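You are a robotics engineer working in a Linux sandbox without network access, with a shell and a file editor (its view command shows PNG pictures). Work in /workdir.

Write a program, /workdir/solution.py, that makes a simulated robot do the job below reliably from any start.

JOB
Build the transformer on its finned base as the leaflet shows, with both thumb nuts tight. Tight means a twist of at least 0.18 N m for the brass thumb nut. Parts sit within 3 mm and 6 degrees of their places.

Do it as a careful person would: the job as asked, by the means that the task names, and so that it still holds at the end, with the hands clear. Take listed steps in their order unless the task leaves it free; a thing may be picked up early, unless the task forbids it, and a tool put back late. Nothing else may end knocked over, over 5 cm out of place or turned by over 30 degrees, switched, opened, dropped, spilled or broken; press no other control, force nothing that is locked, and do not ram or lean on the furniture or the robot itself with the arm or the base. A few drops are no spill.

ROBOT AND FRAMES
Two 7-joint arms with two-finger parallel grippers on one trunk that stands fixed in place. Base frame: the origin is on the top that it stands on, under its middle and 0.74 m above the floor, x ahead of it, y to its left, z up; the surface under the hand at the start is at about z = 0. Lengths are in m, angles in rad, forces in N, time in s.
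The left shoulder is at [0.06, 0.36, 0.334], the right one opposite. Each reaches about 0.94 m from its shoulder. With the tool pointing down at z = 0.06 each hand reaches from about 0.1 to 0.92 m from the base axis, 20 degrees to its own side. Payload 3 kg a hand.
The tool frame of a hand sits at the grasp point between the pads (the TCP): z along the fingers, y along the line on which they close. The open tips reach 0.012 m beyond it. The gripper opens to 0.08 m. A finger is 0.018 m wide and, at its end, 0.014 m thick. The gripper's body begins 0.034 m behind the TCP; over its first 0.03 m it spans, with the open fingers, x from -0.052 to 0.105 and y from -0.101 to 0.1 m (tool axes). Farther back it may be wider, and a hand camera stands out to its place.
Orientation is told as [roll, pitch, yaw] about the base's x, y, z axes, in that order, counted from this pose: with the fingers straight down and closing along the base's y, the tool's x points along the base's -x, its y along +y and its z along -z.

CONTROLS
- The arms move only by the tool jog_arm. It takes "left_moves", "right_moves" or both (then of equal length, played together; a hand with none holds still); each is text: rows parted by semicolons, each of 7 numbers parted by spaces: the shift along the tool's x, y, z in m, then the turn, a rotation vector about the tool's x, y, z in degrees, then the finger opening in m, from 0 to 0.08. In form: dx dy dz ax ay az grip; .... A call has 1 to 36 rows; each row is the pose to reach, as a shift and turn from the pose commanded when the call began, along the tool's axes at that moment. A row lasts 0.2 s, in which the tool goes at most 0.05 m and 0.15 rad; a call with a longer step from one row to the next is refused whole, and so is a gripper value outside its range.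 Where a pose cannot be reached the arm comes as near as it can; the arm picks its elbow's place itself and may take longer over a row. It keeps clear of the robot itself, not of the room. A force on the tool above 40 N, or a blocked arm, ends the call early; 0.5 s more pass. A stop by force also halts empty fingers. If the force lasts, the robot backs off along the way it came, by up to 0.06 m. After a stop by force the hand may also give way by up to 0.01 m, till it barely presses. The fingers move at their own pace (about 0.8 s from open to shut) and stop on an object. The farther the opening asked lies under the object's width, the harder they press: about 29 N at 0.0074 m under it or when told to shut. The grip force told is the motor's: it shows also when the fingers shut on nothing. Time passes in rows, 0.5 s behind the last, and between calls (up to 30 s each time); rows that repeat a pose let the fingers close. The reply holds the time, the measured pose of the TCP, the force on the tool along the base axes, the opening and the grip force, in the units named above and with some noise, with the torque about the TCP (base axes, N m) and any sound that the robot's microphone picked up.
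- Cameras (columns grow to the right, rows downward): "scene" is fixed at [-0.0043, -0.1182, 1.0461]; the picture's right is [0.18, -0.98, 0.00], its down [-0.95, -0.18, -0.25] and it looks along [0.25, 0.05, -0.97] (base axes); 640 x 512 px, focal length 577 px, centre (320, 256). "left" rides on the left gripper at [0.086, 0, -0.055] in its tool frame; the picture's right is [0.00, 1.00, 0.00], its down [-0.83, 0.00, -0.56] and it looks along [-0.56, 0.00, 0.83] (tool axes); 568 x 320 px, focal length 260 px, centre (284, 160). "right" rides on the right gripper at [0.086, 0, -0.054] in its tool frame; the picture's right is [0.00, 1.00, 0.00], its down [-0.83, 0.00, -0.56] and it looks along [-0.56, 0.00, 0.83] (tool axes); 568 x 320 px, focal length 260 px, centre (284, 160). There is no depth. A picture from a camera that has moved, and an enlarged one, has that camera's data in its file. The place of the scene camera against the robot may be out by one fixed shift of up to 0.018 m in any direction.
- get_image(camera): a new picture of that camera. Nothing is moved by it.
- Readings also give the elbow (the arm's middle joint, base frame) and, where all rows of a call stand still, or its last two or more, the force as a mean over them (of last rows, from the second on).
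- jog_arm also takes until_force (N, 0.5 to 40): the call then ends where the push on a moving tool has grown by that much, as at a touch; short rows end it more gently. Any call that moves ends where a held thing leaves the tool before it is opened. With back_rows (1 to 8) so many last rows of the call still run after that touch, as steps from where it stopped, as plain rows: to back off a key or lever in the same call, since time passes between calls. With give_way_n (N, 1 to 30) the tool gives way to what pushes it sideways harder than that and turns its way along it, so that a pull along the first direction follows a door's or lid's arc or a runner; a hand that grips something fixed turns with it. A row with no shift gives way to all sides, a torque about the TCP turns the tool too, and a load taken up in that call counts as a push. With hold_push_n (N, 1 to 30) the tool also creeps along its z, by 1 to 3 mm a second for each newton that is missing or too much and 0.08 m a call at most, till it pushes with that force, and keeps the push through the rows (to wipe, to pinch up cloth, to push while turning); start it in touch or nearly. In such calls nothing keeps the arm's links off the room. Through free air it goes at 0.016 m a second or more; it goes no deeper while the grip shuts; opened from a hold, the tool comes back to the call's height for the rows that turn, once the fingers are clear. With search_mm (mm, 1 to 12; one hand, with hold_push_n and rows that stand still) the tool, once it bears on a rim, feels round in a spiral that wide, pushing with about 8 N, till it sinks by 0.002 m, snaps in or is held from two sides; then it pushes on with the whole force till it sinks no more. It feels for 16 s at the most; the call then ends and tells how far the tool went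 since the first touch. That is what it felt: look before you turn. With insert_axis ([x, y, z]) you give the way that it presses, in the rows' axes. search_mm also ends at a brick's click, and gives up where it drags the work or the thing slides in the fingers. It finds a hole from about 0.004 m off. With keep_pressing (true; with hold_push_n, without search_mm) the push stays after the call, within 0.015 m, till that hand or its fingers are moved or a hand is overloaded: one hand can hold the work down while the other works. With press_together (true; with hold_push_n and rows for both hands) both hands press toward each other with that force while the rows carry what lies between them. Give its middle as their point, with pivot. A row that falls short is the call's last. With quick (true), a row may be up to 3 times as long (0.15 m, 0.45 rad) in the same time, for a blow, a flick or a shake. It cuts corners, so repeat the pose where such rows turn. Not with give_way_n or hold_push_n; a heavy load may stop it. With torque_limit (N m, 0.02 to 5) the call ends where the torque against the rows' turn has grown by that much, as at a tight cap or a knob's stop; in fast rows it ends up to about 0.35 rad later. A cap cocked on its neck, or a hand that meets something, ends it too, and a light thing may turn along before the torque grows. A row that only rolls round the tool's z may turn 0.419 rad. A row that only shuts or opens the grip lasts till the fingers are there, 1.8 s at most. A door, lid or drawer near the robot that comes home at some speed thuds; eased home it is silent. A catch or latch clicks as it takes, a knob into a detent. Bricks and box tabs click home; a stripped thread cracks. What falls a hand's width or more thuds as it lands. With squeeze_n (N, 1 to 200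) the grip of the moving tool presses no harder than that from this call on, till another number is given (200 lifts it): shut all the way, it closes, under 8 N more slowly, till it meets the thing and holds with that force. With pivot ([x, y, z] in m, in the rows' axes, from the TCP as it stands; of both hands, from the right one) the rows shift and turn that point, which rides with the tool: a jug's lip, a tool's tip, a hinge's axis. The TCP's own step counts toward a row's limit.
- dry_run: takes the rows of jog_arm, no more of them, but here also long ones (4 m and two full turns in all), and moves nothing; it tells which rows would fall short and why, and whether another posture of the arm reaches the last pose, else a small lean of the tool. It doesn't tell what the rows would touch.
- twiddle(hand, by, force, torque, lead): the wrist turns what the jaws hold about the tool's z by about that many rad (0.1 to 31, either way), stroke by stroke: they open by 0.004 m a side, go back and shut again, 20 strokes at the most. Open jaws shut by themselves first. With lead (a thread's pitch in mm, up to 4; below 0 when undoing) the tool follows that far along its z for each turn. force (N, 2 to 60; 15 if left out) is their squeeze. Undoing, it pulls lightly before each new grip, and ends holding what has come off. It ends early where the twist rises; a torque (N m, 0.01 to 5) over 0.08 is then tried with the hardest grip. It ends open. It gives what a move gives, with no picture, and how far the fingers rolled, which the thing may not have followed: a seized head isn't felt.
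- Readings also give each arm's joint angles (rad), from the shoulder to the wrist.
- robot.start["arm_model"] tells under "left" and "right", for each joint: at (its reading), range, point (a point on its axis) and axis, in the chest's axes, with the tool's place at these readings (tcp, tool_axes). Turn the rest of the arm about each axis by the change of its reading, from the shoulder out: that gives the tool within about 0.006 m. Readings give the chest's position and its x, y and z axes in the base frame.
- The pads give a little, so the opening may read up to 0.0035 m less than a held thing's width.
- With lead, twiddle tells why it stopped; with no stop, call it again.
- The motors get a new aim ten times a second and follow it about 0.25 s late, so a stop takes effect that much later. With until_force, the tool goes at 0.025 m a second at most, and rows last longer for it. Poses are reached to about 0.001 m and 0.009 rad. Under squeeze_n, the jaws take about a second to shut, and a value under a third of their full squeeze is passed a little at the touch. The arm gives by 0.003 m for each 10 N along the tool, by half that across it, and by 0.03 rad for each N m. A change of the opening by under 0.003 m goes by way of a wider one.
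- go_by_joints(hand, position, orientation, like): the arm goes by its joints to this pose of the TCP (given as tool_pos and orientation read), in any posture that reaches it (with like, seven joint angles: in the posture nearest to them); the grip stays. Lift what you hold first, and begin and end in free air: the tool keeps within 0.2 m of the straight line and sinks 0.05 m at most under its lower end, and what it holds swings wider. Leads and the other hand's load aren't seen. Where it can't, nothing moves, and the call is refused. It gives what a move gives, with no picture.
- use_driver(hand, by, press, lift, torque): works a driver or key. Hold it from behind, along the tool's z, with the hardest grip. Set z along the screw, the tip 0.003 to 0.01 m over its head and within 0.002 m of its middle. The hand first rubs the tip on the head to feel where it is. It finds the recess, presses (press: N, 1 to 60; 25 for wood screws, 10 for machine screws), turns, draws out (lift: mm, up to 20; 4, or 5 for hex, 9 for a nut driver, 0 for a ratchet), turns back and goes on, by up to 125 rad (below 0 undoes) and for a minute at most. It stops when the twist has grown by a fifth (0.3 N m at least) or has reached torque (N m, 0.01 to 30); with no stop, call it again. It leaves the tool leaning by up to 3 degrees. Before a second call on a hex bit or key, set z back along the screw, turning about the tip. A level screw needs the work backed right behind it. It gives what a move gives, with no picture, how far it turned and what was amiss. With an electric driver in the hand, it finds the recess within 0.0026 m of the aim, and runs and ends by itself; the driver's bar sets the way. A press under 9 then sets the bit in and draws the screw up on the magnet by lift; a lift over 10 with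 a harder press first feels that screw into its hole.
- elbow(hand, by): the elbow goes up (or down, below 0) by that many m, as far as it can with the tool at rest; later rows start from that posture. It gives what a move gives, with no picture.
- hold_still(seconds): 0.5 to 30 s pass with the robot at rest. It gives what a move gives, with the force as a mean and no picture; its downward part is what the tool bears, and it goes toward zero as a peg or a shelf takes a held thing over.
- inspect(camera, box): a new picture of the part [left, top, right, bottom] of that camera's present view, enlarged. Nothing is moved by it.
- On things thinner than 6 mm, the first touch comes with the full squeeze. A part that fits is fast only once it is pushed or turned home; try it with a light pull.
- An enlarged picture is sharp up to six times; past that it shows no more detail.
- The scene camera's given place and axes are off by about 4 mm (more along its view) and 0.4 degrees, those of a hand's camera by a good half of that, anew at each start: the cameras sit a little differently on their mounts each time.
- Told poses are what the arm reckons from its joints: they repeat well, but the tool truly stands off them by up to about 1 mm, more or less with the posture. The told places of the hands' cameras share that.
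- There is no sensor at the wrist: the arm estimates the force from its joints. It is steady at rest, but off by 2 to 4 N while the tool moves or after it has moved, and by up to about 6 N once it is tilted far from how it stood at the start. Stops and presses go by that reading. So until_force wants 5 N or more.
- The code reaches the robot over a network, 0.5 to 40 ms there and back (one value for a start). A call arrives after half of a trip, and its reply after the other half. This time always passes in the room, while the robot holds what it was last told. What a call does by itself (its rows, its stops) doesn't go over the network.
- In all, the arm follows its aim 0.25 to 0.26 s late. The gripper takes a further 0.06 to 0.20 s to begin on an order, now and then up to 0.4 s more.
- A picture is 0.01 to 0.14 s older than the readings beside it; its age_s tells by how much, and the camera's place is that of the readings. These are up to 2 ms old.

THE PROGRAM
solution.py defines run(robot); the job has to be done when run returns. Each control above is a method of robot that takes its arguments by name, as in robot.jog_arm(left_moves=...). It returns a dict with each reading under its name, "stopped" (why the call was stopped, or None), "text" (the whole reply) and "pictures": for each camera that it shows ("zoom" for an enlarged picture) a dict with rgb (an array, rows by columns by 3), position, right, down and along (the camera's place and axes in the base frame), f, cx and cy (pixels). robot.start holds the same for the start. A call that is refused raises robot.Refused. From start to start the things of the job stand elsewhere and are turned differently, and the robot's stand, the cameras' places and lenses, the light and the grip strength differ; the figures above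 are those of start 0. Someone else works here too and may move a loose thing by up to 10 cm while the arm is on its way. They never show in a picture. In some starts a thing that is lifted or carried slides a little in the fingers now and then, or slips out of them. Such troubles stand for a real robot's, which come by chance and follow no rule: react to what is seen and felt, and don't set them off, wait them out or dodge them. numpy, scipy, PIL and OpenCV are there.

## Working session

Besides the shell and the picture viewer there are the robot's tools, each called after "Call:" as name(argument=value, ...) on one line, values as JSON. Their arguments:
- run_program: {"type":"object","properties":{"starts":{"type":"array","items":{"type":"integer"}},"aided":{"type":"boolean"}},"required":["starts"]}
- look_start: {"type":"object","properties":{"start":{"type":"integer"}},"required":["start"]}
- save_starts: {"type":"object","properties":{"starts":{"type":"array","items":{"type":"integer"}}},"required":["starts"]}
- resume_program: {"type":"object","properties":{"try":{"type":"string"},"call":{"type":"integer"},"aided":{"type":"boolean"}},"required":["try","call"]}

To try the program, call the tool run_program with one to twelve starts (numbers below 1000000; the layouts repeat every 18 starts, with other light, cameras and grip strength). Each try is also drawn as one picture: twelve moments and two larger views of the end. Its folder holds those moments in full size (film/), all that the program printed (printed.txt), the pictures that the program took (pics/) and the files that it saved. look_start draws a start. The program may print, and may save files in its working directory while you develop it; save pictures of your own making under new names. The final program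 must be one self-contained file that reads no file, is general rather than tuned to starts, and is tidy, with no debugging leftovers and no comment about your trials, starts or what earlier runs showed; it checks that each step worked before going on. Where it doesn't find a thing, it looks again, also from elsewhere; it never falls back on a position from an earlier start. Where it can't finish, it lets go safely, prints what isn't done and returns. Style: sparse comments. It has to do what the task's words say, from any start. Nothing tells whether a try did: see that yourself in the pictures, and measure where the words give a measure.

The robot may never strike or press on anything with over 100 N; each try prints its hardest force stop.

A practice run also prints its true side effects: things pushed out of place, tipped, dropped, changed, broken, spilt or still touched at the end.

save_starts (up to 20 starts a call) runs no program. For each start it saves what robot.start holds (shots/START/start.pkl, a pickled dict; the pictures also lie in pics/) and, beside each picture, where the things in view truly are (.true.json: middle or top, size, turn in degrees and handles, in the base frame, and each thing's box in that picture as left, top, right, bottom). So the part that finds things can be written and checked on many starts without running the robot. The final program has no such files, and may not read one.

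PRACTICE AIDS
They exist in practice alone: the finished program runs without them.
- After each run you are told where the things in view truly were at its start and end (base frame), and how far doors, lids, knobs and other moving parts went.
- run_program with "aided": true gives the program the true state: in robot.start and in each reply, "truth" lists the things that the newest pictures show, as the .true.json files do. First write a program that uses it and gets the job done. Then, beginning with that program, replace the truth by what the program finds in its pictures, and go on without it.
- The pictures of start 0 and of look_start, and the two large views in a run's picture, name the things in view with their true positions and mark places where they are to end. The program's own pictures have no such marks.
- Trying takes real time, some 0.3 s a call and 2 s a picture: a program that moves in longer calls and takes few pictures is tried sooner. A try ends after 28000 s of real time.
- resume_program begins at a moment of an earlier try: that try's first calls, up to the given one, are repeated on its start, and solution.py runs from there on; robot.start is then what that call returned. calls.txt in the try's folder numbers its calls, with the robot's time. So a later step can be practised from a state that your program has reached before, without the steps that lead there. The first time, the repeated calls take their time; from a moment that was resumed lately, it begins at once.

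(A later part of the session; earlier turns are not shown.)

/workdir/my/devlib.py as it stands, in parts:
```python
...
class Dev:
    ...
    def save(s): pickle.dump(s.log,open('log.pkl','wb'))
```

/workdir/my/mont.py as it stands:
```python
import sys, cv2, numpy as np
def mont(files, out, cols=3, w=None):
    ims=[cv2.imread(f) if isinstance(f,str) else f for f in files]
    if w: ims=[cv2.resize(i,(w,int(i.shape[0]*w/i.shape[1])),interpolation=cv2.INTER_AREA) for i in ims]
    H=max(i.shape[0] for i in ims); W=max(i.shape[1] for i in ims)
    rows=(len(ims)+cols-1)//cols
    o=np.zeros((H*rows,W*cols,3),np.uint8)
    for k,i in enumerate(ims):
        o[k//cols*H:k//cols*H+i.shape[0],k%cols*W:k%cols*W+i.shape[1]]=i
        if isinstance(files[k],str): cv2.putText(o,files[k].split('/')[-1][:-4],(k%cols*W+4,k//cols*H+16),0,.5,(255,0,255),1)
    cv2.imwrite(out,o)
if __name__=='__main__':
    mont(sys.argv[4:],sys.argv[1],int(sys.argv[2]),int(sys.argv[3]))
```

```bash
cd /workdir && cat src/e_cell.py
```

```text
# ---------------------------------------------------------------- what is known of the work place

WALL = 0.59     # the back panel stands behind this line, and behind the leaflet
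STOCK = {BASE: 1, YELLOW: 1, BLUE: 1, BAR: 1, CORE: 2, NUT: 2}
# side, the camera's x, y and z, the tool's yaw and pitch
STATIONS = [('left', .25, .2, .48, 0, .25), ('left', .27, .2, .48, 0, .7), ('right', .27, -.2, .48, 0, .7),
            ('right', .27, -.22, .48, 0, .25), ('right', .22, -.05, .42, .6, .9), ('right', .3, -.5, .45, -.5, .75),
            ('right', .45, -.4, .45, .4, .35), ('left', .22, .08, .42, -.6, .9), ('left', .3, .5, .45, .5, .75),
            ('left', .45, .5, .45, -.4, .35), ('left', .35, 0, .45, -1.2, .6)]


class Thing:
    def __init__(self, shape, T):
        self.shape, self.T = shape, T

    @property
    def middle(self):
        return apply(self.T, self.shape.middle)

    @property
    def corners(self):
        return apply(self.T, self.shape.corners)


def camera_pose(point, distance, yaw, pitch):
    """The tool's pose that has its camera look at a point from a distance."""
    T = tool_pose((0, 0, 0), yaw, pitch)
    return shift(*(point - apply(T, CAMERA_AT + distance * CAMERA_AXES[:, 2]))) @ T


def hand_gap(T, opening, boxes):
    balls = hand_balls(opening)
    return (box_distance(apply(T, balls[:, :3]), boxes) - balls[:, 3]).min()


class Cell:
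    def __init__(self, robot):
        self.robot = robot
        self.lens = {side: (*picture['rgb'].shape[1::-1], picture['f']) for side, picture in robot.start['pictures'].items()}
        self.arms = [Arm(self, side) for side in ('left', 'right')]
        self.leaflet, self.things, self.built = None, [], {}
        self.heading = EYE[:3, 0]

    def known(self, shape):
        return [thing for thing in self.things if thing.shape is shape]

    def missing(self, shape):
        others = [*self.built.values(), *(arm.load for arm in self.arms if arm.load)]
        return STOCK[shape] - sum(thing.shape is shape for thing in self.things + others)

    @property
    def base(self):
        return self.known(BASE)[0]

    def standing(self, without=None):
        bases = [base for base in self.known(BASE) if base is not without]
        stack = [Thing(part.shape, base.T @ part.T) for base in bases for part in self.built.values() if part is not without]
        return [thing for thing in self.things if thing is not without] + stack

    def riders(self, shape):
        return [b for part in self.built.values() for b in part.shape.boxes(part.T)] if shape is BASE else []

    def furniture(self):
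        if self.leaflet is None:
            return [box(EYE, (.33, -.35, 0), (1, .55, LEAFLET_HEIGHT)), box(EYE, (WALL + .01, -2, 0), (2, 2, 2))]
        rear = max(apply(self.leaflet, (LEAFLET_DEPTH, s * LEAFLET_WIDTH / 2, 0))[0] for s in (-1, 1))
        return leaflet_boxes(self.leaflet) + [box(EYE, (max(WALL, rear - .01), -2, 0), (2, 2, 2))]

    def obstacles(self, without=None):
        return self.furniture() + [b for thing in self.standing(without)
                                   for b in (BASE.boxes(thing.T) if thing.shape is BASE else [thing.shape.hull(thing.T)])]

    def screens(self, without=None):
        return POST + [b for thing in self.standing(without) for b in thing.shape.boxes(thing.T)]

    # ---- looking

    def look(self, arm, points=None):
        view = arm.view(points)
        view.load = [] if arm.load is None else arm.load.shape.boxes(view.holder @ arm.in_hand)
        boxes = POST_FOOT + view.load + ([] if self.leaflet is None else leaflet_boxes(self.leaflet))
        boxes += [box(shift(*a.kin.shoulder[:2]), (-.15, -.098, 0), (.05, .098, .02)) for a in self.arms]
        balls = [a.kin.balls(a.q, NOTHING if a is arm else a.carried()) for a in self.arms]
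        view.hidden = hidden_mask(view, boxes, (np.vstack([c[0] for c, _ in balls]), np.concatenate([r for _, r in balls])))
        view.colours = colour_masks(view)
        return view

    def observe(self, arm, view=None):
        """Forgets things that are no longer where they were, and looks for those that are missing."""
        view = self.look(arm) if view is None else view
        for thing in list(self.things):
            own = thing.shape.boxes(thing.T)[:1 if thing.shape is BASE else None]
            shown = (draw(np.zeros(view.hidden.shape, np.uint8), view, own) > 0) & ~view.hidden
            area = np.prod(np.sort(thing.shape.size)[:2]) * view.pixels_per_m(thing.middle) ** 2
            if view.inside(view.project(thing.middle)) and shown.sum() > .3 * area and view.colours['any'][shown].mean() < .45:
                self.things.remove(thing)
        for shape in STOCK:
            for spot in spots(view, shape, self.explained(view))[:4] if self.missing(shape) > 0 else []:
                if self.missing(shape) > 0:
                    close = self.look(arm, spot + SIGNS * (.015 + shape.size.max() / 2))
                    close.hidden |= self.explained(close)
                    T = recognise(close, shape, spot, self.screens() + close.load, self.riders(shape))
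                    if T is not None and box_distance(apply(T, shape.middle), self.obstacles() + POST) > .003:
                        self.things.append(Thing(shape, T))
                        self.put(self.things[-1], shape.grounded(T))

    def put(self, thing, T):
        """Notes a thing's pose. The base looks the same both ways round, so it keeps the heading that it had."""
        if thing.shape is BASE:
            thing.T = level(BASE, T) @ spin(z=PI * (T[:3, 0] @ self.heading < 0))
            self.heading = thing.T[:3, 0]
        else:
            thing.T = thing.shape.grounded(level(thing.shape, T))

    def explained(self, view, without=None):
        boxes = [(T, half + .002) for thing in self.standing(without) for T, half in thing.shape.boxes(thing.T)]
        return draw(np.zeros(view.hidden.shape, np.uint8), view, boxes) > 0

    def survey(self, wanted=tuple(STOCK)):
        views = []
        stations = STATIONS + STATIONS[:4]
        busy = [arm.side for arm in self.arms if arm.busy]
        if self.leaflet is not None and len(busy) == 1:
            stations = sorted(STATIONS[:4], key=lambda s: s[0] != busy[0]) + stations[4:]
        for side, x, y, z, yaw, pitch in stations:
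            if self.leaflet is not None and not any(self.missing(shape) > 0 for shape in wanted):
                return
            arm = next(arm for arm in self.arms if arm.side == side)
            if not arm.gets_to(camera_pose(np.array([x, y, z]), 0, yaw, pitch)):
                continue
            if self.leaflet is None:
                views.append(self.look(arm))
                self.leaflet = find_leaflet(views)
            if self.leaflet is not None:
                self.observe(arm)

    def refit(self, arm, thing, view=None, reach=.004, changes=(EYE,)):
        """Measures a known thing anew, which may have moved in one of some ways; one that has gone is looked for."""
        view = self.look(arm, thing.corners) if view is None else view
        best, most = None, .5
        for change in changes:
            guess = thing.shape.grounded(thing.T @ change)
            T, share, _ = fit([view], thing.shape, guess, lying(guess), self.screens(thing) + view.load, reach, self.riders(thing.shape))
            if share > most:
                best, most = T, share
            if most > .75:
                break
        if best is None:
            self.things.remove(thing)
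            self.observe(arm)
            raise Trouble(f'the {thing.shape.name} is not where it was')
        self.put(thing, best)

    def identify(self, arm, thing):
        """Makes sure from close by that a thing lies the way that it was thought to."""
        view = self.look(arm, thing.middle + SIGNS * (.015 + thing.shape.size.max() / 2))
        view.hidden |= self.explained(view, thing)
        T = recognise(view, thing.shape, thing.middle, self.screens(thing))
        if T is not None and not same_pose(thing.shape, T, thing.T, .01, .15):
            self.put(thing, thing.shape.grounded(T))
            return False
        changes = [EYE] if T is None else [EYE, inv(thing.T) @ nearest_turn(thing.shape, T, thing.T)]
        self.refit(arm, thing, view, .008, changes)
        return True

    def face_base(self, arm, yaw, pitch, aside=0.0):
        """Turns the hand's camera on the base from about some side, if the arm can do that."""
        heading = np.arctan2(*(self.base.middle - arm.kin.shoulder)[1::-1])
        for spare in (0, -.3, .3, -.6, .6):
            T = camera_pose(apply(self.base.T, (0, 0, PLATE_TOP)), .24, heading / 2 + yaw + spare, pitch) @ shift(y=aside)
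            if hand_gap(T, OPEN, self.obstacles()) > .025 and arm.gets_to(T):
                return True
        return False

    def calibrate(self, arm):
        """Finds how the hand's camera sits on its mount, from several views of the base."""
        base = self.base
        sides = ((-1.6, 0, .05), (-.8, .5, -.07), (0, 0, 0), (.8, .5, .07), (1.6, 0, -.05))
        views = [self.look(arm, base.corners + SIGNS * .015) for side in sides if self.face_base(arm, *side)]
        screens, riders, mount = self.screens(base), self.riders(BASE), arm.mount
        seen = (recognise(view, BASE, apply(base.T, (0, 0, PLATE_TOP)), screens, riders) for view in views[::-1])
        T = next((T for T in seen if T is not None), None) if len(views) > 2 else None
        for reach in (.01, .003, .003) if T is not None else ():
            T, share, change = fit(views, BASE, T, block_diag(lying(T), play(.003, .006)), screens, reach, riders)
            mount = mount @ change
            for view in views:
                view.camera = view.holder @ mount
        if T is None or share < .6:
            self.things.remove(base)
            raise Trouble('the base was not made out')
        arm.mount, arm.calibrated = mount, True
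        self.put(base, T)
```

Call:
run_program(starts=[115,118,111,125,112,113,114,116,117,119,120,133])

```text
start 115: the program ran to its end; ended at 868 s after 689 calls; force stops 0; side effects: none; picture: runs/047_start115/film.png
truly, at the start (base frame, m): transformer base middle [0.192, 0.068, 0.055], turned -160.0 degrees; ferrite core middle [0.227, -0.058, 0.016], turned 4.0 degrees; wound coil middle [0.222, 0.236, 0.009], turned 144.0 degrees; wound coil middle [0.006, 0.099, 0.014], turned -123.0 degrees; ferrite core middle [0.141, -0.087, 0.016], turned -106.0 degrees; clamp bar middle [0.051, -0.164, 0.005], turned 103.0 degrees; brass thumb nut middle [0.425, -0.212, 0.008], turned -67.0 degrees; brass thumb nut middle [0.297, -0.455, 0.008], turned -110.0 degrees; leaflet middle [0.46, 0.043, 0.133], turned -97.0 degrees
truly, at the end (base frame, m): transformer base middle [0.189, 0.064, 0.055], turned -170.0 degrees; ferrite core middle [0.189, 0.064, 0.042], turned 10.0 degrees; wound coil middle [0.189, 0.065, 0.044], turned -170.0 degrees; wound coil middle [0.189, 0.065, 0.066], turned -170.0 degrees; ferrite core middle [0.19, 0.065, 0.075], turned -170.0 degrees; clamp bar middle [0.19, 0.064, 0.096], turned 10.0 degrees; brass thumb nut middle [0.236, 0.072, 0.109], turned -28.0 degrees; brass thumb nut middle [0.143, 0.056, 0.109], turned -41.0 degrees
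second nut: the nut is not where it was
The transformer is built and both nuts are tight.

start 118: the program ran to its end; ended at 897 s after 699 calls; force stops 0; side effects: none; picture: runs/047_start118/film.png
truly, at the start (base frame, m): transformer base middle [0.27, -0.027, 0.055], turned -43.0 degrees; ferrite core middle [0.081, 0.011, 0.016], turned -78.0 degrees; wound coil middle [0.315, 0.108, 0.009], turned 67.0 degrees; wound coil middle [0.24, 0.322, 0.014], turned -81.0 degrees; ferrite core middle [0.215, -0.171, 0.016], turned -83.0 degrees; clamp bar middle [0.328, -0.4, 0.005], turned 3.0 degrees; brass thumb nut middle [0.428, -0.38, 0.008], turned 173.0 degrees; brass thumb nut middle [0.174, -0.276, 0.008], turned 10.0 degrees; leaflet middle [0.512, 0.077, 0.133], turned -98.0 degrees
truly, at the end (base frame, m): transformer base middle [0.269, -0.027, 0.055], turned -49.0 degrees; ferrite core middle [0.27, -0.026, 0.075], turned -49.0 degrees; wound coil middle [0.27, -0.027, 0.044], turned -49.0 degrees; wound coil middle [0.27, -0.027, 0.066], turned -49.0 degrees; ferrite core middle [0.27, -0.027, 0.042], turned -49.0 degrees; clamp bar middle [0.27, -0.028, 0.096], turned 131.0 degrees; brass thumb nut middle [0.3, -0.063, 0.109], turned -138.0 degrees; brass thumb nut middle [0.238, 0.008, 0.109], turned -100.0 degrees
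lower core: the core is not where it was
The transformer is built and both nuts are tight.

start 111: the program ran to its end; ended at 963 s after 692 calls; force stops 1, the hardest at 40 N; side effects: none; picture: runs/047_start111/film.png
truly, at the start (base frame, m): transformer base middle [0.205, 0.1, 0.055], turned 104.0 degrees; ferrite core middle [0.2, 0.409, 0.016], turned -96.0 degrees; wound coil middle [0.131, 0.256, 0.009], turned 167.0 degrees; wound coil middle [0.278, 0.235, 0.014], turned 46.0 degrees; ferrite core middle [0.215, -0.165, 0.016], turned -88.0 degrees; clamp bar middle [0.336, 0.015, 0.005], turned -86.0 degrees; brass thumb nut middle [0.338, -0.203, 0.008], turned -174.0 degrees; leaflet middle [0.487, 0.021, 0.133], turned -84.0 degrees
truly, at the end (base frame, m): transformer base middle [0.208, 0.101, 0.055], turned 100.0 degrees; ferrite core middle [0.209, 0.102, 0.042], turned -80.0 degrees; wound coil middle [0.209, 0.101, 0.044], turned -80.0 degrees; wound coil middle [0.209, 0.102, 0.066], turned -79.0 degrees; ferrite core middle [0.209, 0.102, 0.075], turned 101.0 degrees; clamp bar middle [0.208, 0.102, 0.096], turned 101.0 degrees; brass thumb nut middle [0.217, 0.055, 0.109], turned 141.0 degrees; brass thumb nut middle [0.2, 0.148, 0.109], turned 18.0 degrees
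The transformer is built and both nuts are tight.

start 125: the program ran to its end; ended at 963 s after 833 calls; force stops 0; side effects: none; picture: runs/047_start125/film.png
truly, at the start (base frame, m): 
truly, at the end (base frame, m): transformer base middle [0.264, 0.055, 0.055], turned 12.0 degrees; ferrite core middle [0.265, 0.055, 0.042], turned -168.0 degrees; wound coil middle [0.265, 0.055, 0.044], turned 12.0 degrees; wound coil middle [0.265, 0.055, 0.066], turned 12.0 degrees; ferrite core middle [0.265, 0.055, 0.075], turned -168.0 degrees; clamp bar middle [0.264, 0.055, 0.096], turned -168.0 degrees; brass thumb nut middle [0.218, 0.046, 0.109], turned -168.0 degrees; brass thumb nut middle [0.31, 0.065, 0.109], turned 1.0 degrees
lower core: the core is not where it was
yellow coil: the right arm was stopped: stopped in row 8 (right hand): the held thing left the tool; the commanded pose is now the measured one
clamp bar: the left arm was stopped: stopped in row 8 (left hand): the held thing left the tool; the commanded pose is now the measured one
clamp bar: the left arm was stopped: stopped (left hand): the held thing left the tool; the commanded pose is now the measured one
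clamp bar: the clamp bar is not where it was
first nut: the nut is not seen in the grip
The transformer is built and both nuts are tight.

start 112: the program ran to its end; ended at 433 s after 319 calls; force stops 0; side effects: none; picture: runs/047_start112/film.png
truly, at the start (base frame, m): transformer base middle [0.254, -0.136, 0.055], turned 161.0 degrees; ferrite core middle [0.412, 0.022, 0.016], turned 9.0 degrees; wound coil middle [0.21, 0.054, 0.009], turned -94.0 degrees; wound coil middle [0.311, 0.28, 0.014], turned -123.0 degrees; ferrite core middle [0.408, -0.134, 0.016], turned -78.0 degrees; clamp bar middle [0.488, -0.27, 0.005], turned -31.0 degrees; brass thumb nut middle [0.318, -0.366, 0.008], turned -19.0 degrees; brass thumb nut middle [0.409, -0.034, 0.008], turned -120.0 degrees; leaflet middle [0.589, 0.024, 0.133], turned -85.0 degrees
truly, at the end (base frame, m): transformer base middle [0.253, -0.138, 0.055], turned 159.0 degrees; ferrite core middle [0.253, -0.138, 0.042], turned -21.0 degrees; wound coil middle [0.254, -0.139, 0.045], turned 159.0 degrees; wound coil middle [0.254, -0.138, 0.067], turned 159.0 degrees; ferrite core middle [0.254, -0.139, 0.075], turned 159.0 degrees; clamp bar middle [0.254, -0.138, 0.096], turned 159.0 degrees; brass thumb nut middle [0.318, -0.366, 0.008], turned -19.0 degrees; brass thumb nut middle [0.297, -0.155, 0.109], turned 49.0 degrees
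second nut: no way to take hold of it
second nut: no way to take hold of it
second nut: no way to take hold of it
second nut: no way to take hold of it
second nut: no way to take hold of it
second nut: no way to take hold of it
second nut: no way to take hold of it
second nut: no way to take hold of it
second nut: no way to take hold of it
Stopped because it took too many tries. Not done: tighten the second nut, tighten the first nut, check the clamp.

start 113: the program ran to its end; ended at 408 s after 312 calls; force stops 0; side effects: none; picture: runs/047_start113/film.png
truly, at the start (base frame, m): 
truly, at the end (base frame, m): transformer base middle [0.244, 0.236, 0.055], turned -106.0 degrees; ferrite core middle [0.245, 0.236, 0.042], turned -106.0 degrees; wound coil middle [0.245, 0.237, 0.045], turned -106.0 degrees; wound coil middle [0.245, 0.237, 0.067], turned 74.0 degrees; ferrite core middle [0.245, 0.237, 0.075], turned -107.0 degrees; clamp bar middle [0.244, 0.237, 0.096], turned 74.0 degrees; brass thumb nut middle [0.284, -0.217, 0.008], turned 38.0 degrees
first nut: the base was not made out
first nut: the base was not made out
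first nut: the base was not made out
first nut: the base was not made out
first nut: the base was not made out
first nut: the base was not made out
first nut: the base was not made out
first nut: the base was not made out
first nut: the base was not made out
Stopped because it took too many tries. Not done: put on the first nut, tighten the second nut, tighten the first nut, check the clamp.

start 114: the program ran to its end; ended at 797 s after 637 calls; force stops 0; side effects: none; picture: runs/047_start114/film.png
truly, at the start (base frame, m): transformer base middle [0.259, 0.139, 0.055], turned -84.0 degrees; ferrite core middle [0.349, -0.004, 0.016], turned 116.0 degrees; wound coil middle [0.148, 0.137, 0.009], turned 117.0 degrees; wound coil middle [0.126, 0.231, 0.014], turned -68.0 degrees; ferrite core middle [0.307, -0.179, 0.016], turned -90.0 degrees; clamp bar middle [0.137, -0.158, 0.005], turned 87.0 degrees; brass thumb nut middle [0.262, -0.013, 0.008], turned 81.0 degrees; brass thumb nut middle [0.379, -0.263, 0.008], turned 130.0 degrees; leaflet middle [0.508, 0.027, 0.133], turned -89.0 degrees
truly, at the end (base frame, m): transformer base middle [0.258, 0.139, 0.055], turned -86.0 degrees; ferrite core middle [0.258, 0.14, 0.042], turned -86.0 degrees; wound coil middle [0.258, 0.14, 0.044], turned -86.0 degrees; wound coil middle [0.258, 0.14, 0.066], turned 94.0 degrees; ferrite core middle [0.258, 0.14, 0.075], turned 94.0 degrees; clamp bar middle [0.259, 0.14, 0.096], turned -86.0 degrees; brass thumb nut middle [0.261, 0.092, 0.109], turned 82.0 degrees; brass thumb nut middle [0.255, 0.186, 0.109], turned -77.0 degrees
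upper core: the core is not where it was
second nut: the nut is not seen in the grip
The transformer is built and both nuts are tight.

start 116: the program ran to its end; ended at 612 s after 542 calls; force stops 0; side effects: none; picture: runs/047_start116/film.png
truly, at the start (base frame, m): transformer base middle [0.336, 0.168, 0.055], turned 125.0 degrees; ferrite core middle [0.342, 0.478, 0.016], turned -122.0 degrees; wound coil middle [0.375, 0.326, 0.009], turned 18.0 degrees; wound coil middle [0.256, 0.353, 0.014], turned 36.0 degrees; ferrite core middle [0.294, -0.022, 0.016], turned -105.0 degrees; clamp bar middle [0.184, 0.017, 0.005], turned 84.0 degrees; brass thumb nut middle [0.358, -0.163, 0.008], turned 101.0 degrees; brass thumb nut middle [0.329, 0.046, 0.008], turned 159.0 degrees; leaflet middle [0.555, 0.213, 0.133], turned -87.0 degrees
truly, at the end (base frame, m): transformer base middle [0.334, 0.163, 0.055], turned 119.0 degrees; ferrite core middle [0.334, 0.163, 0.042], turned 120.0 degrees; wound coil middle [0.334, 0.163, 0.044], turned 120.0 degrees; wound coil middle [0.333, 0.163, 0.066], turned -60.0 degrees; ferrite core middle [0.333, 0.164, 0.075], turned -60.0 degrees; clamp bar middle [0.334, 0.163, 0.096], turned 120.0 degrees; brass thumb nut middle [0.357, 0.122, 0.109], turned 78.0 degrees; brass thumb nut middle [0.311, 0.204, 0.109], turned 164.0 degrees
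The transformer is built and both nuts are tight.

start 117: the program ran to its end; ended at 501 s after 424 calls; force stops 0; side effects: none; picture: runs/047_start117/film.png
truly, at the start (base frame, m): transformer base middle [0.192, -0.089, 0.055], turned 155.0 degrees; ferrite core middle [0.336, 0.029, 0.016], turned 64.0 degrees; wound coil middle [0.341, 0.125, 0.009], turned -38.0 degrees; wound coil middle [0.452, 0.344, 0.014], turned -73.0 degrees; ferrite core middle [0.32, -0.18, 0.016], turned -82.0 degrees; clamp bar middle [0.303, -0.266, 0.005], turned -159.0 degrees; brass thumb nut middle [0.423, -0.016, 0.008], turned -18.0 degrees; brass thumb nut middle [0.369, -0.055, 0.008], turned 134.0 degrees; leaflet middle [0.584, 0.025, 0.133], turned -98.0 degrees
truly, at the end (base frame, m): transformer base middle [0.184, -0.087, 0.055], turned 139.0 degrees; ferrite core middle [0.183, -0.087, 0.042], turned 139.0 degrees; wound coil middle [0.183, -0.086, 0.044], turned -41.0 degrees; wound coil middle [0.183, -0.087, 0.066], turned -41.0 degrees; ferrite core middle [0.183, -0.087, 0.075], turned 139.0 degrees; clamp bar middle [0.184, -0.087, 0.096], turned 139.0 degrees; brass thumb nut middle [0.219, -0.117, 0.109], turned -89.0 degrees; brass thumb nut middle [0.148, -0.056, 0.109], turned -112.0 degrees
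The transformer is built and both nuts are tight.

start 119: the program ran to its end; ended at 608 s after 516 calls; force stops 0; side effects: none; picture: runs/047_start119/film.png
truly, at the start (base frame, m): transformer base middle [0.31, 0.02, 0.055], turned 159.0 degrees; ferrite core middle [0.37, 0.136, 0.016], turned -51.0 degrees; wound coil middle [0.283, 0.203, 0.009], turned 89.0 degrees; wound coil middle [0.175, 0.086, 0.014], turned -25.0 degrees; ferrite core middle [0.314, -0.122, 0.016], turned -112.0 degrees; clamp bar middle [0.08, -0.154, 0.005], turned -107.0 degrees; brass thumb nut middle [0.245, -0.246, 0.008], turned 131.0 degrees; brass thumb nut middle [0.329, -0.219, 0.008], turned 22.0 degrees; leaflet middle [0.528, 0.132, 0.133], turned -92.0 degrees
truly, at the end (base frame, m): transformer base middle [0.307, 0.025, 0.055], turned 152.0 degrees; ferrite core middle [0.308, 0.025, 0.042], turned -28.0 degrees; wound coil middle [0.308, 0.025, 0.044], turned -27.0 degrees; wound coil middle [0.307, 0.025, 0.066], turned 152.0 degrees; ferrite core middle [0.307, 0.025, 0.075], turned 152.0 degrees; clamp bar middle [0.307, 0.025, 0.096], turned 152.0 degrees; brass thumb nut middle [0.266, 0.047, 0.109], turned 52.0 degrees; brass thumb nut middle [0.349, 0.003, 0.109], turned -35.0 degrees
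The transformer is built and both nuts are tight.

start 120: the program ran to its end; ended at 599 s after 484 calls; force stops 0; side effects: none; picture: runs/047_start120/film.png
truly, at the start (base frame, m): transformer base middle [0.358, 0.022, 0.055], turned 97.0 degrees; ferrite core middle [0.252, -0.048, 0.016], turned -97.0 degrees; wound coil middle [0.299, 0.179, 0.009], turned -58.0 degrees; wound coil middle [0.244, 0.315, 0.014], turned -139.0 degrees; ferrite core middle [0.315, -0.182, 0.016], turned -116.0 degrees; clamp bar middle [0.303, -0.262, 0.005], turned -3.0 degrees; brass thumb nut middle [0.509, -0.195, 0.008], turned -13.0 degrees; brass thumb nut middle [0.356, -0.105, 0.008], turned -29.0 degrees; leaflet middle [0.568, 0.071, 0.133], turned -87.0 degrees
truly, at the end (base frame, m): transformer base middle [0.356, 0.022, 0.055], turned 95.0 degrees; ferrite core middle [0.356, 0.022, 0.042], turned 94.0 degrees; wound coil middle [0.356, 0.022, 0.044], turned 94.0 degrees; wound coil middle [0.356, 0.021, 0.066], turned 95.0 degrees; ferrite core middle [0.356, 0.021, 0.075], turned 95.0 degrees; clamp bar middle [0.356, 0.021, 0.096], turned -85.0 degrees; brass thumb nut middle [0.352, 0.069, 0.109], turned 174.0 degrees; brass thumb nut middle [0.359, -0.025, 0.109], turned -113.0 degrees
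The transformer is built and both nuts are tight.

start 133: the program ran to its end; ended at 1138 s after 938 calls; force stops 0; side effects: none; picture: runs/047_start133/film.png
truly, at the start (base frame, m): transformer base middle [0.192, 0.068, 0.055], turned -160.0 degrees; ferrite core middle [0.227, -0.058, 0.016], turned 4.0 degrees; wound coil middle [0.006, 0.099, 0.014], turned -123.0 degrees; ferrite core middle [0.141, -0.087, 0.016], turned -106.0 degrees; clamp bar middle [0.051, -0.164, 0.005], turned 103.0 degrees; brass thumb nut middle [0.296, -0.455, 0.008], turned -110.0 degrees; leaflet middle [0.46, 0.042, 0.133], turned -97.0 degrees
truly, at the end (base frame, m): transformer base middle [0.194, 0.068, 0.055], turned -161.0 degrees; ferrite core middle [0.193, 0.068, 0.042], turned 19.0 degrees; wound coil middle [0.193, 0.069, 0.045], turned -161.0 degrees; wound coil middle [0.194, 0.068, 0.067], turned 19.0 degrees; ferrite core middle [0.194, 0.068, 0.075], turned -161.0 degrees; clamp bar middle [0.194, 0.068, 0.096], turned -161.0 degrees; brass thumb nut middle [0.609, -0.425, 0.008], turned 158.0 degrees; brass thumb nut middle [0.238, 0.083, 0.11], turned -136.0 degrees
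blue coil: the right arm fell short
blue coil: the right arm fell short
clamp bar: the clamp bar is not where it was
first nut: the right arm was stopped: stopped in row 7 (right hand): the held thing left the tool; the commanded pose is now the measured one
second nut: the right arm was stopped: stopped (right hand): the held thing left the tool; the commanded pose is now the measured one
second nut: it was not found
second nut: it was not found
second nut: it was not found
second nut: it was not found
second nut: it was not found
second nut: it was not found
second nut: it was not found
second nut: it was not found
Stopped because it took too many tries. Not done: tighten the second nut, tighten the first nut, check the clamp.
```

```bash
cd /workdir && ls runs/047_start112 | head -30; grep -n "recognise\|!!\|<<\|STATE" runs/047_start112/dev.txt | cut -c1-220 | head -70
```

```text
calls.txt
dev.txt
film
film.png
fits.pkl
go.txt
ov_001.jpg
ov_002.jpg
ov_003.jpg
ov_004.jpg
ov_005.jpg
ov_006.jpg
ov_007.jpg
ov_008.jpg
ov_009.jpg
ov_010.jpg
ov_011.jpg
ov_012.jpg
ov_013.jpg
ov_014.jpg
ov_015.jpg
ov_016.jpg
ov_017.jpg
ov_018.jpg
ov_019.jpg
ov_020.jpg
ov_021.jpg
ov_022.jpg
ov_023.jpg
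ov_024.jpg
1:[1 2s] left jog_arm run<<module>  p [535.  -30.7 373.4]  w 80.0 ff 0.1 F [-1.4 -1.2 -3. ] q [ 0.62  0.18  0.08  1.73 -0.01  1.23  0.7 ]  
2:[8 8s]   recognise#1 base [ 253. -132.   30.] [256.3 -137.7 2.2|0.1 0.1 160.9]
3:[9 8s]   recognise#2 yellow coil [212.  56.  17.] [211.4 54.1 3.7|0.1 0.1 86.6]
4:[10 8s]   recognise#3 blue coil [312. 282.  27.] [311.9 281.1 2.7|-0.1 0.0 57.1]
5:[11 8s]   recognise#4 clamp bar [ 491. -268.   10.] [492.2 -272.0 1.9|0.0 0.2 149.6]
6:[12 8s]   recognise#5 core [413.  29.  30.] [414.6 22.6 2.4|-0.1 -0.0 9.8]
7:[13 8s]   recognise#6 core [ 410. -127.   30.] [411.3 -135.0 34.2|-179.8 0.1 102.2]
8:[14 8s]   recognise#7 nut [413. -31.  16.] [412.3 -33.6 1.8|-0.1 -0.1 -0.0]
9:[15 8s]   recognise#8 nut [637. 241.  16.] [624.2 225.2 13.0|90.0 -0.0 -174.0]
10:[15 8s] STATE state0 15
12:[15 8s] << plan ('left', '[414.6 22.6 0.0|0.0 0.0 9.8]', 'tool', '[412.6 22.3 32.0|0.0 -12.0 9.8]', 0.1, 3.0, 'least', 0.4, None, None) cpu 0.0
14:[33 36s]   recognise#9 base [ 256. -138.   26.] [252.2 -133.8 2.8|0.0 -0.0 160.9]
18:[33 36s] << calibrate [-3.1 -2.3 1.7|0.1 0.2 0.3] base [253.6 -136.6 0.7|-0.0 0.0 -19.4] cpu 2.1
20:[33 36s] << plan ('left', '[414.6 22.6 0.0|0.0 0.0 9.8]', 'tool', '[412.6 22.3 32.0|0.0 -12.0 9.8]', 0.1, 3.0, 'least', 0.4, None, None) cpu 0.1
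22:[39 51s]   recognise#13 core [415.  23.  16.] [411.3 21.4 0.9|0.0 -0.1 9.5]
50:[60 76s] STATE state1 60
52:[60 76s] << plan ('left', '[211.4 54.1 0.0|0.0 0.0 86.6]', 'tool', '[210.6 40.6 14.5|0.0 0.0 86.6]', 0.14, 2.94, 'least', 0.4, None, None) cpu 0.0
54:[64 79s]   recognise#25 yellow coil [211.  54.   9.] [209.3 52.8 0.8|0.0 0.1 86.3]
82:[85 104s] STATE state2 85
84:[85 104s] << plan ('right', '[311.9 281.1 0.0|-0.0 0.0 57.1]', 'tool', '[311.9 281.1 17.0|0.0 0.0 147.1]', 0.14, 2.06, 'least', 0.4, None, ('[360.0 100.0 0.0|-0.0 0.0 102.1]', 'tool', '[360.0 100.0 17.0|0.0 0.0 -167.9
86:[101 130s]   recognise#37 base [ 254. -137.   26.] [253.3 -135.2 -0.7|-0.0 -0.1 160.8]
90:[101 130s] << calibrate [0.9 0.2 -1.8|-0.0 -0.1 0.0] base [253.6 -136.2 0.8|0.0 -0.0 -19.3] cpu 2.0
92:[101 130s] << plan ('right', '[311.9 281.1 0.0|-0.0 0.0 57.1]', 'tool', '[311.9 281.1 17.0|0.0 0.0 147.1]', 0.14, 2.21, 'least', 0.4, None, ('[360.0 100.0 0.0|-0.0 0.0 102.1]', 'tool', '[360.0 100.0 17.0|0.0 0.0 -167.
94:[109 144s]   recognise#41 blue coil [312. 281.  14.] [310.4 279.7 0.3|0.1 -0.0 57.1]
110:[123 163s]   recognise#46 blue coil [360. 100.  14.] [359.8 100.5 0.6|-0.0 -0.0 102.1]
113:[123 163s] << plan ('left', '[359.7 100.5 0.0|0.0 0.0 102.1]', 'tool', '[359.7 100.5 23.0|0.0 0.0 102.1]', 0.14, 3.26, 'least', 0.4, None, None) cpu 0.0
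115:[131 179s]   recognise#48 blue coil [360. 100.  14.] [359.2 99.4 0.8|0.0 0.1 102.0]
153:[157 212s] STATE state3 157
155:[157 212s] << plan ('left', '[411.2 -135.0 32.5|-180.0 0.0 102.2]', 'tool', '[411.2 -135.0 34.0|0.0 0.0 102.2]', 0.14, 3.29, 'least', 0.4, None, None) cpu 0.0
157:[162 220s]   recognise#69 core [ 411. -135.   16.] [407.7 -134.8 32.1|-179.9 0.0 102.2]
187:[185 250s] STATE state4 185
189:[185 250s] << plan ('left', '[492.2 -272.0 0.0|-0.0 -0.0 149.6]', 'tool', '[492.2 -272.0 16.6|-0.0 17.2 149.6]', 0.14, 1.53, 'least', 0.4, None, ('[280.0 50.0 0.0|-0.0 -0.0 -75.4]', 'tool', '[280.0 50.0 16.6|-0.0 17.
191:[189 256s]   recognise#83 clamp bar [ 492. -272.    5.] [487.5 -270.4 -0.3|-0.0 -0.0 149.3]
207:[204 277s]   recognise#88 clamp bar [280.  50.   5.] [280.3 49.8 -0.9|0.0 0.0 104.6]
210:[204 277s] << plan ('left', '[280.3 49.8 0.0|0.0 0.0 -75.4]', 'tool', '[280.3 49.8 14.5|0.0 0.0 -75.4]', 0.14, 3.51, 'least', 0.4, None, None) cpu 0.0
212:[209 282s]   recognise#90 clamp bar [280.  50.   5.] [280.4 49.8 0.0|0.0 0.1 104.5]
240:[230 305s] STATE state5 230
242:[230 305s] << plan ('left', '[412.3 -33.6 0.0|-0.0 -0.0 -0.0]', 'tool', '[412.3 -33.6 15.0|-0.0 -0.0 -0.0]', 0.14, 3.51, 'least', 0.4, None, None) cpu 0.3
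244:[233 306s]   recognise#102 nut [412. -34.   8.] [408.8 -33.9 0.5|-0.2 -0.7 -157.8]
335:[297 402s] STATE state6 297
337:[297 402s] !! plan no way to take hold of it
341:[299 404s] !! plan no way to take hold of it
345:[301 407s] !! plan no way to take hold of it
349:[303 410s] !! plan no way to take hold of it
353:[305 412s] !! plan no way to take hold of it
357:[307 415s] !! plan no way to take hold of it
361:[309 418s] !! plan no way to take hold of it
365:[311 420s] !! plan no way to take hold of it
369:[313 422s] !! plan no way to take hold of it
```

```bash
cd /workdir && grep -n "STATE" runs/047_start113/dev.txt; awk '/STATE state5/{f=1} f' runs/047_start113/dev.txt | cut -c1-220 | head -50
```

```text
10:[20 14s] STATE state0 20
53:[63 78s] STATE state1 63
92:[89 110s] STATE state2 89
124:[115 142s] STATE state3 115
161:[142 174s] STATE state4 142
193:[169 206s] STATE state5 169
[169 206s] STATE state5 169
[169 206s] >> plan first nut
[169 206s] << plan ('left', '[285.8 -221.9 0.0|0.0 0.0 0.0]', 'tool', '[285.8 -221.9 14.5|0.0 0.0 -60.0]', 0.14, 1.8, 'least', 0.4, None, ('[320.0 0.0 0.0|0.0 0.0 0.0]', 'tool', '[320.0 -0.0 14.5|0.0 0.0 -60.0]')) cpu 1.
[169 206s] >> calibrate left
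[184 234s] !! calibrate the base was not made out
[184 234s] >> recover first nut 
[185 235s] left jog_arm set_grip<recover  p [276.6 304.5 175.6] err [-0.2 0.1 -0.3|-0.1 -0.1 0.1] w 80.0 ff 0.0 F [0.4 2.1 1.5] q [ 1.43 -1.45 -1.41  2.81 -0.94  1.77  1.03]  
[187 235s]   recognise#87 base [247. 226.  30.] [248.2 233.5 1.6|-0.1 -0.1 74.4]
[187 235s] >> plan first nut
[187 235s] << plan ('left', '[285.8 -221.9 0.0|0.0 0.0 0.0]', 'tool', '[285.8 -221.9 14.5|0.0 0.0 -60.0]', 0.14, 1.95, 'least', 0.4, None, ('[320.0 0.0 0.0|0.0 0.0 0.0]', 'tool', '[320.0 -0.0 14.5|0.0 0.0 -60.0]')) cpu 1
[187 235s] >> calibrate left
[199 254s] !! calibrate the base was not made out
[199 254s] >> recover first nut 
[200 255s] left jog_arm set_grip<recover  p [280.5 301.  175.8] err [-0.1 0.1 0.0|-0.1 -0.0 0.1] w 80.0 ff 0.1 F [0.6 0.1 2.3] q [ 1.45 -1.43 -1.41  2.8  -0.94  1.76  1.03]  
[202 255s]   recognise#88 base [246. 226.  30.] [248.2 233.5 1.9|-0.1 -0.1 74.3]
[202 255s] >> plan first nut
[202 255s] << plan ('left', '[285.8 -221.9 0.0|0.0 0.0 0.0]', 'tool', '[285.8 -221.9 14.5|0.0 0.0 -60.0]', 0.14, 1.95, 'least', 0.4, None, ('[320.0 0.0 0.0|0.0 0.0 0.0]', 'tool', '[320.0 -0.0 14.5|0.0 0.0 -60.0]')) cpu 1
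[202 255s] >> calibrate left
[214 275s] !! calibrate the base was not made out
[214 275s] >> recover first nut 
[215 276s] left jog_arm set_grip<recover  p [280.  300.9 175.2] err [0.0 0.1 0.1|-0.0 -0.1 0.5] w 80.0 ff 0.1 F [0.3 1.  1.7] q [ 1.45 -1.43 -1.41  2.8  -0.94  1.75  1.04]  
[217 276s]   recognise#89 base [246. 226.  30.] [247.9 233.8 1.6|-0.0 -0.1 74.3]
[217 276s] >> plan first nut
[217 276s] << plan ('left', '[285.8 -221.9 0.0|0.0 0.0 0.0]', 'tool', '[285.8 -221.9 14.5|0.0 0.0 -60.0]', 0.14, 1.95, 'least', 0.4, None, ('[320.0 0.0 0.0|0.0 0.0 0.0]', 'tool', '[320.0 -0.0 14.5|0.0 0.0 -60.0]')) cpu 1
[217 276s] >> calibrate left
[221 284s] left go_by_joints go<gets_to  p [143.9 148.1 445. ]  w 80.0 ff 0.1 F [0.4 0.5 0.4] q [ 0.47 -1.35  0.46  2.65  0.35  1.64 -0.22]  
[226 292s] left go_by_joints go<gets_to  p [159.5 273.4 464.1]  w 80.0 ff 0.0 F [1.1 0.1 0.4] q [ 0.72 -1.36  0.33  2.66 -0.23  1.9   0.01]  
[230 297s] !! calibrate the base was not made out
[230 297s] >> recover first nut 
[231 298s] left jog_arm set_grip<recover  p [280.2 300.4 175.2] err [0.1 0.2 0.3|-0.1 -0.1 -0.0] w 80.0 ff 0.0 F [0.5 2.1 0.3] q [ 1.46 -1.43 -1.41  2.8  -0.94  1.76  1.04]  
[233 298s]   recognise#90 base [246. 226.  30.] [248.1 233.4 1.6|-0.1 -0.1 74.4]
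[233 298s] >> plan first nut
[233 298s] << plan ('left', '[285.8 -221.9 0.0|0.0 0.0 0.0]', 'tool', '[285.8 -221.9 14.5|0.0 0.0 -60.0]', 0.14, 1.95, 'least', 0.4, None, ('[320.0 0.0 0.0|0.0 0.0 0.0]', 'tool', '[320.0 -0.0 14.5|0.0 0.0 -60.0]')) cpu 1
[233 298s] >> calibrate left
[243 316s] !! calibrate the base was not made out
[243 316s] >> recover first nut 
[244 316s] left jog_arm set_grip<recover  p [279.6 300.1 175.4] err [-0.3 0.1 -0.3|-0.1 -0.1 0.1] w 80.0 ff 0.1 F [2.4 1.  1.7] q [ 1.45 -1.43 -1.41  2.8  -0.94  1.75  1.03]  
[246 316s]   recognise#91 base [246. 226.  30.] [248.0 233.4 1.7|-0.2 -0.0 74.4]
[246 316s] >> plan first nut
[246 316s] << plan ('left', '[285.8 -221.9 0.0|0.0 0.0 0.0]', 'tool', '[285.8 -221.9 14.5|0.0 0.0 -60.0]', 0.14, 1.95, 'least', 0.4, None, ('[320.0 0.0 0.0|0.0 0.0 0.0]', 'tool', '[320.0 -0.0 14.5|0.0 0.0 -60.0]')) cpu 1
[246 316s] >> calibrate left
[256 334s] left go_by_joints go<gets_to  p [219.2 292.7 438.1]  w 80.0 ff 0.0 F [ 1.  -0.2  0.7] q [ 0.65 -1.36 -0.49  2.72  0.13  1.72 -0.39]  
[259 338s] !! calibrate the base was not made out
[259 338s] >> recover first nut 
[260 339s] left jog_arm set_grip<recover  p [280.  300.3 175.2] err [-0.2 0.1 0.1|0.0 0.1 0.1] w 80.0 ff 0.1 F [-0.8  0.8  2.8] q [ 1.45 -1.43 -1.41  2.8  -0.94  1.75  1.04]  
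[262 339s]   recognise#92 base [246. 226.  30.] [248.1 233.4 1.4|-0.1 -0.1 74.4]
[262 339s] >> plan first nut
[262 339s] << plan ('left', '[285.8 -221.9 0.0|0.0 0.0 0.0]', 'tool', '[285.8 -221.9 14.5|0.0 0.0 -60.0]', 0.14, 1.95, 'least', 0.4, None, ('[320.0 0.0 0.0|0.0 0.0 0.0]', 'tool', '[320.0 -0.0 14.5|0.0 0.0 -60.0]')) cpu 1
[262 339s] >> calibrate left
[274 358s] !! calibrate the base was not made out
```

```bash
cd /workdir && awk '/STATE state6/{f=1} f' runs/047_start133/dev.txt | cut -c1-260 | head -70
```

```text
[452 608s] STATE state6 452
[452 608s] >> plan second nut
[452 608s] << plan ('right', '[428.1 -224.5 0.0|0.0 0.0 0.0]', 'tool', '[428.1 -229.5 16.4|0.0 -14.3 90.0]', 0.14, 1.68, 'least', 0.4, None, ('[440.0 -300.0 0.0|0.0 0.0 0.0]', 'tool', '[440.0 -305.0 16.4|0.0 -14.3 90.0]')) cpu 2.6
[452 608s] >> reach_for 
[456 616s]   recognise#175 nut [ 428. -224.    8.] [428.2 -224.5 -0.4|0.1 -0.0 0.0]
[456 616s]   fit#176 refit nut share 0.94 n 90 d [0.1 -0.1 -0.2|0.0 -0.0 0.0] 
[457 618s] right jog_arm move<reach_for  p [ 428.1 -239.1   50.9] err [-0.1 -0.8 0.6|0.1 0.0 0.0] w 50.5 ff 0.0 F [ 0.  -0.3  1.1] q [ 1.98 -0.77 -2.08  2.64 -1.28  0.42 -0.53]  
[458 618s]   fit#177 refit nut share 1.00 n 89 d [0.0 0.4 0.3|-0.1 0.0 0.0] 
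[459 619s] right jog_arm move<reach_for  p [ 428.2 -233.5   33.9] err [-0.0 0.2 0.1|0.1 0.0 0.1] w 50.5 ff 0.1 F [ 0.5 -0.7  2. ] q [ 2.06 -0.8  -2.16  2.61 -1.36  0.41 -0.47]  
[460 621s] right jog_arm feel_to<reach_for {'until_force': 8} p [ 428.5 -229.7   15.9] err [0.3 -0.5 -0.5|0.1 0.0 0.1] w 50.5 ff 0.1 F [-0.8  1.   1.2] q [ 2.12 -0.84 -2.22  2.57 -1.44  0.4  -0.41]  
[460 621s] >> pick 
[461 622s] right jog_arm set_grip<grab {'squeeze_n': 200} p [ 428.4 -229.7   15.8] err [-0.1 0.0 -0.1|-0.1 -0.0 -0.1] w 24.8 ff 31.9 F [-1.3  0.8  0.3] q [ 2.12 -0.84 -2.22  2.57 -1.44  0.4  -0.41]  
[462 624s] right jog_arm pick<g  p [ 427.6 -262.1  152.1] err [-0.8 0.8 0.5|0.0 0.1 0.0] w 24.8 ff 31.7 F [-0.7 -0.3 -2.8] q [ 1.48 -0.78 -1.53  2.75 -0.94  0.67 -0.79]  
[463 624s]   fit#178 check_load nut share 1.00 n 83 d [-0.0 -1.1 0.3|-0.0 0.0 -0.0] 
[463 624s] >> lay_down 
[465 625s]   fit#179 check_load nut share 1.00 n 83 d [-0.0 -0.0 0.0|0.0 0.0 0.0] 
[466 627s] right jog_arm move<lay_down  p [ 439.5 -304.3   27.2] err [-0.5 0.0 -0.4|-0.0 0.0 0.0] w 24.8 ff 32.9 F [-1.2  0.8 -0.2] q [ 2.03 -0.67 -2.28  2.63 -1.11  0.28 -0.81]  
[467 630s] right jog_arm lay_down<g {'until_force': 6} p [ 439.7 -304.3   15.8] err [0.2 0.0 -0.1|0.1 0.0 0.0] w 24.8 ff 32.3 F [-1.   0.1  1.9] q [ 2.08 -0.69 -2.34  2.61 -1.16  0.27 -0.78] stopped in row 7 (right hand): the force on the tool changed by as mu
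[468 631s] right jog_arm set_grip<let_go  p [ 439.7 -304.3   15.7] err [0.0 0.0 -0.1|0.0 0.0 0.0] w 38.9 ff 0.3 F [-0.7  0.5  1.1] q [ 2.08 -0.69 -2.34  2.61 -1.16  0.27 -0.78]  
[469 633s] right jog_arm lay_down<g  p [ 439.9 -339.3  162. ] err [0.2 -0.2 0.7|0.0 0.0 0.0] w 38.9 ff 0.1 F [-0.8  1.2 -0.6] q [ 1.25 -0.69 -1.46  2.74 -0.74  0.69 -1.11]  
[470 633s]   recognise#180 nut [ 440. -300.    8.] [439.5 -300.2 -0.2|0.0 0.0 -0.0]
[470 633s]   fit#181 refit nut share 0.90 n 90 d [-0.5 -0.3 -0.1|0.0 0.0 -0.0] 
[470 633s] >> plan second nut
[470 633s] << plan ('right', '[439.5 -300.3 0.0|0.0 0.0 0.0]', 'tool', '[439.5 -300.3 15.0|0.0 -0.0 30.0]', 0.14, 3.51, 'least', 0.4, None, None) cpu 0.5
[470 633s] >> reach_for 
[473 637s]   recognise#182 nut [ 440. -300.    8.] [439.7 -300.2 -0.2|-0.0 0.0 -0.0]
[473 637s]   fit#183 refit nut share 0.98 n 94 d [0.2 0.1 -0.2|-0.0 0.0 0.0] 
[474 639s] right jog_arm move<reach_for  p [ 439.6 -299.9   49.3] err [-0.1 0.3 -0.7|0.2 0.1 0.2] w 49.8 ff 0.1 F [-0.3  0.8  1. ] q [ 2.05 -0.55 -2.13  2.64 -1.2   0.49  0.47]  
[475 639s]   fit#184 refit nut share 0.97 n 93 d [0.4 0.4 -0.2|-0.0 0.1 -0.0] 
[476 640s] right jog_arm move<reach_for  p [ 439.6 -300.2   32.7] err [-0.6 -0.4 -0.3|0.2 -0.1 -0.3] w 49.8 ff 0.0 F [0.4 0.7 2.5] q [ 2.11 -0.6  -2.21  2.61 -1.29  0.48  0.54]  
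[477 642s] right jog_arm feel_to<reach_for {'until_force': 8} p [ 440.5 -299.4   15.1] err [0.3 0.4 0.1|-0.2 -0.0 0.0] w 49.8 ff 0.1 F [ 0.2 -0.4  1.9] q [ 2.17 -0.65 -2.28  2.57 -1.37  0.49  0.59]  
[477 642s] >> pick 
[478 643s] right jog_arm set_grip<grab {'squeeze_n': 200} p [ 440.5 -299.4   15. ] err [0.0 0.0 -0.1|0.0 0.0 0.0] w 24.8 ff 31.7 F [ 0.3 -0.4  1.9] q [ 2.17 -0.65 -2.28  2.57 -1.37  0.49  0.59]  
[479 645s] right jog_arm pick<g  p [ 440.7 -298.8  155.4] err [0.3 0.2 0.4|-0.1 0.1 -0.0] w 24.8 ff 31.5 F [ 0.8 -0.1 -2.2] q [ 1.42 -0.51 -1.39  2.71 -0.83  0.71  0.22]  
[480 645s]   fit#185 check_load nut share 1.00 n 85 d [-0.3 -0.1 0.3|0.2 0.2 0.0] 
[480 645s] >> insert right second nut
[482 652s] right go_by_joints go<insert  p [ 488.  -229.8  273.3]  w 0.0 ff 21.8 F [-0.4 -1.   1. ] q [ 1.02 -0.41 -0.68  2.63 -0.84  0.7  -0.17] stopped (right hand): the held thing left the tool; the commanded pose is now the measured one 
[482 652s] TEXT time: 652.1 | heard: thud | stopped (right hand): the held thing left the tool; the commanded pose is now the measured one
[482 652s] !! insert the right arm was stopped: stopped (right hand): the held thing left the tool; the commanded pose is now the measured one
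[482 652s] >> recover second nut 
[483 654s] right jog_arm set_grip<recover  p [ 488.  -229.8  273.3] err [0.0 0.0 0.0|0.0 0.0 0.1] w 39.9 ff 0.0 F [-0.1 -0.9  1. ] q [ 1.02 -0.41 -0.68  2.63 -0.84  0.7  -0.17]  
[485 654s]   recognise#186 nut [ 349. -107.   16.] None
[491 658s]   recognise#187 nut [ 682. -469.   16.] None
[492 658s]   recognise#188 nut [ 738. -675.   16.] None
[493 658s]   recognise#189 nut [ 682. -499.   16.] None
[494 658s]   recognise#190 nut [ 601. -426.   16.] [607.9 -424.9 15.4|-180.0 0.0 -0.0]
[503 672s]   recognise#191 nut [-65. 601.  16.] None
[513 686s]   recognise#192 nut [-150. -582.   16.] None
[521 696s]   recognise#193 nut [-47. 680.  16.] None
[532 708s]   recognise#194 nut [-63. 614.  16.] None
[540 718s]   recognise#195 nut [ 738. -676.   16.] None
[541 718s]   recognise#196 nut [ 588. -611.   16.] None
[542 718s]   recognise#197 nut [ 601. -426.   16.] [607.8 -425.1 15.5|-179.9 0.0 -0.0]
[543 718s]   recognise#198 nut [ 741. -239.   16.] None
[543 718s] >> recover second nut 
[544 721s] right jog_arm set_grip<recover  p [ 339.2 -220.2  404.9] err [-0.2 0.3 0.0|-0.1 -0.1 0.0] w 52.1 ff 0.0 F [ 0.7 -0.6  0. ] q [-0.14 -0.7   0.42  2.43  0.3   1.62  0.13]  
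[546 721s]   recognise#199 nut [ 587. -610.   16.] None
[551 724s]   recognise#200 nut [ 589. -611.   16.] None
[559 733s]   recognise#201 nut [-66. 606.  16.] None
[568 747s]   recognise#202 nut [-150. -580.   16.] None
[577 758s]   recognise#203 nut [-46. 681.  16.] None
[586 768s]   recognise#204 nut [-61. 610.  16.] None
[594 778s]   recognise#205 nut [ 322. -143.   16.] None
[594 778s] >> recover second nut 
[595 780s] right jog_arm set_grip<recover  p [ 340.1 -220.   405.6] err [0.0 0.0 0.0|0.0 0.0 0.0] w 64.0 ff 0.0 F [-1.1  0.5  0. ] q [-0.12 -0.69  0.41  2.43  0.29  1.62  0.15]  
[597 780s]   recognise#206 nut [ 323. -144.   16.] None
[602 782s]   recognise#207 nut [ 322. -144.   16.] None
[603 782s]   recognise#208 nut [ 588. -611.   16.] None
[611 791s]   recognise#209 nut [-63. 604.  16.] None
[620 806s]   recognise#210 nut [-150. -582.   16.] None
```

```bash
cd /workdir && cat ov.sh; ls runs/047_start112/pics | head -20; python3 - <<'E'
from PIL import Image
import glob
a=Image.open('runs/047_start112/ov_008.jpg'); 
fs=sorted(glob.glob('runs/047_start112/pics/*left*.png'))[:2]
print(fs)
ims=[a]+[Image.open(f) for f in fs]+[Image.open('runs/047_start133/ov_190.jpg')]
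W=568;H=320
o=Image.new('RGB',(2*W,2*H))
for i,m in enumerate(ims[:4]): o.paste(m.resize((W,H)),((i%2)*W,(i//2)*H))
o.save('my/a.png')
E
```

```text
#!/bin/bash
# ov.sh run cols idx...
d=$(ls -d /workdir/runs/$1*|tail -1); c=$2; shift; shift
python3 /workdir/my/mont.py /workdir/my/a.png $c 640 $(for i in "$@"; do printf "$d/ov_%03d.jpg " $i; done)
000_left.json
000_left.png
000_right.json
000_right.png
000_scene.json
000_scene.png
007_left.json
007_left.png
008_left.json
008_left.png
009_zoom.json
009_zoom.png
010_zoom.json
010_zoom.png
011_zoom.json
011_zoom.png
012_zoom.json
012_zoom.png
013_zoom.json
013_zoom.png
['runs/047_start112/pics/000_left.png', 'runs/047_start112/pics/007_left.png']
```

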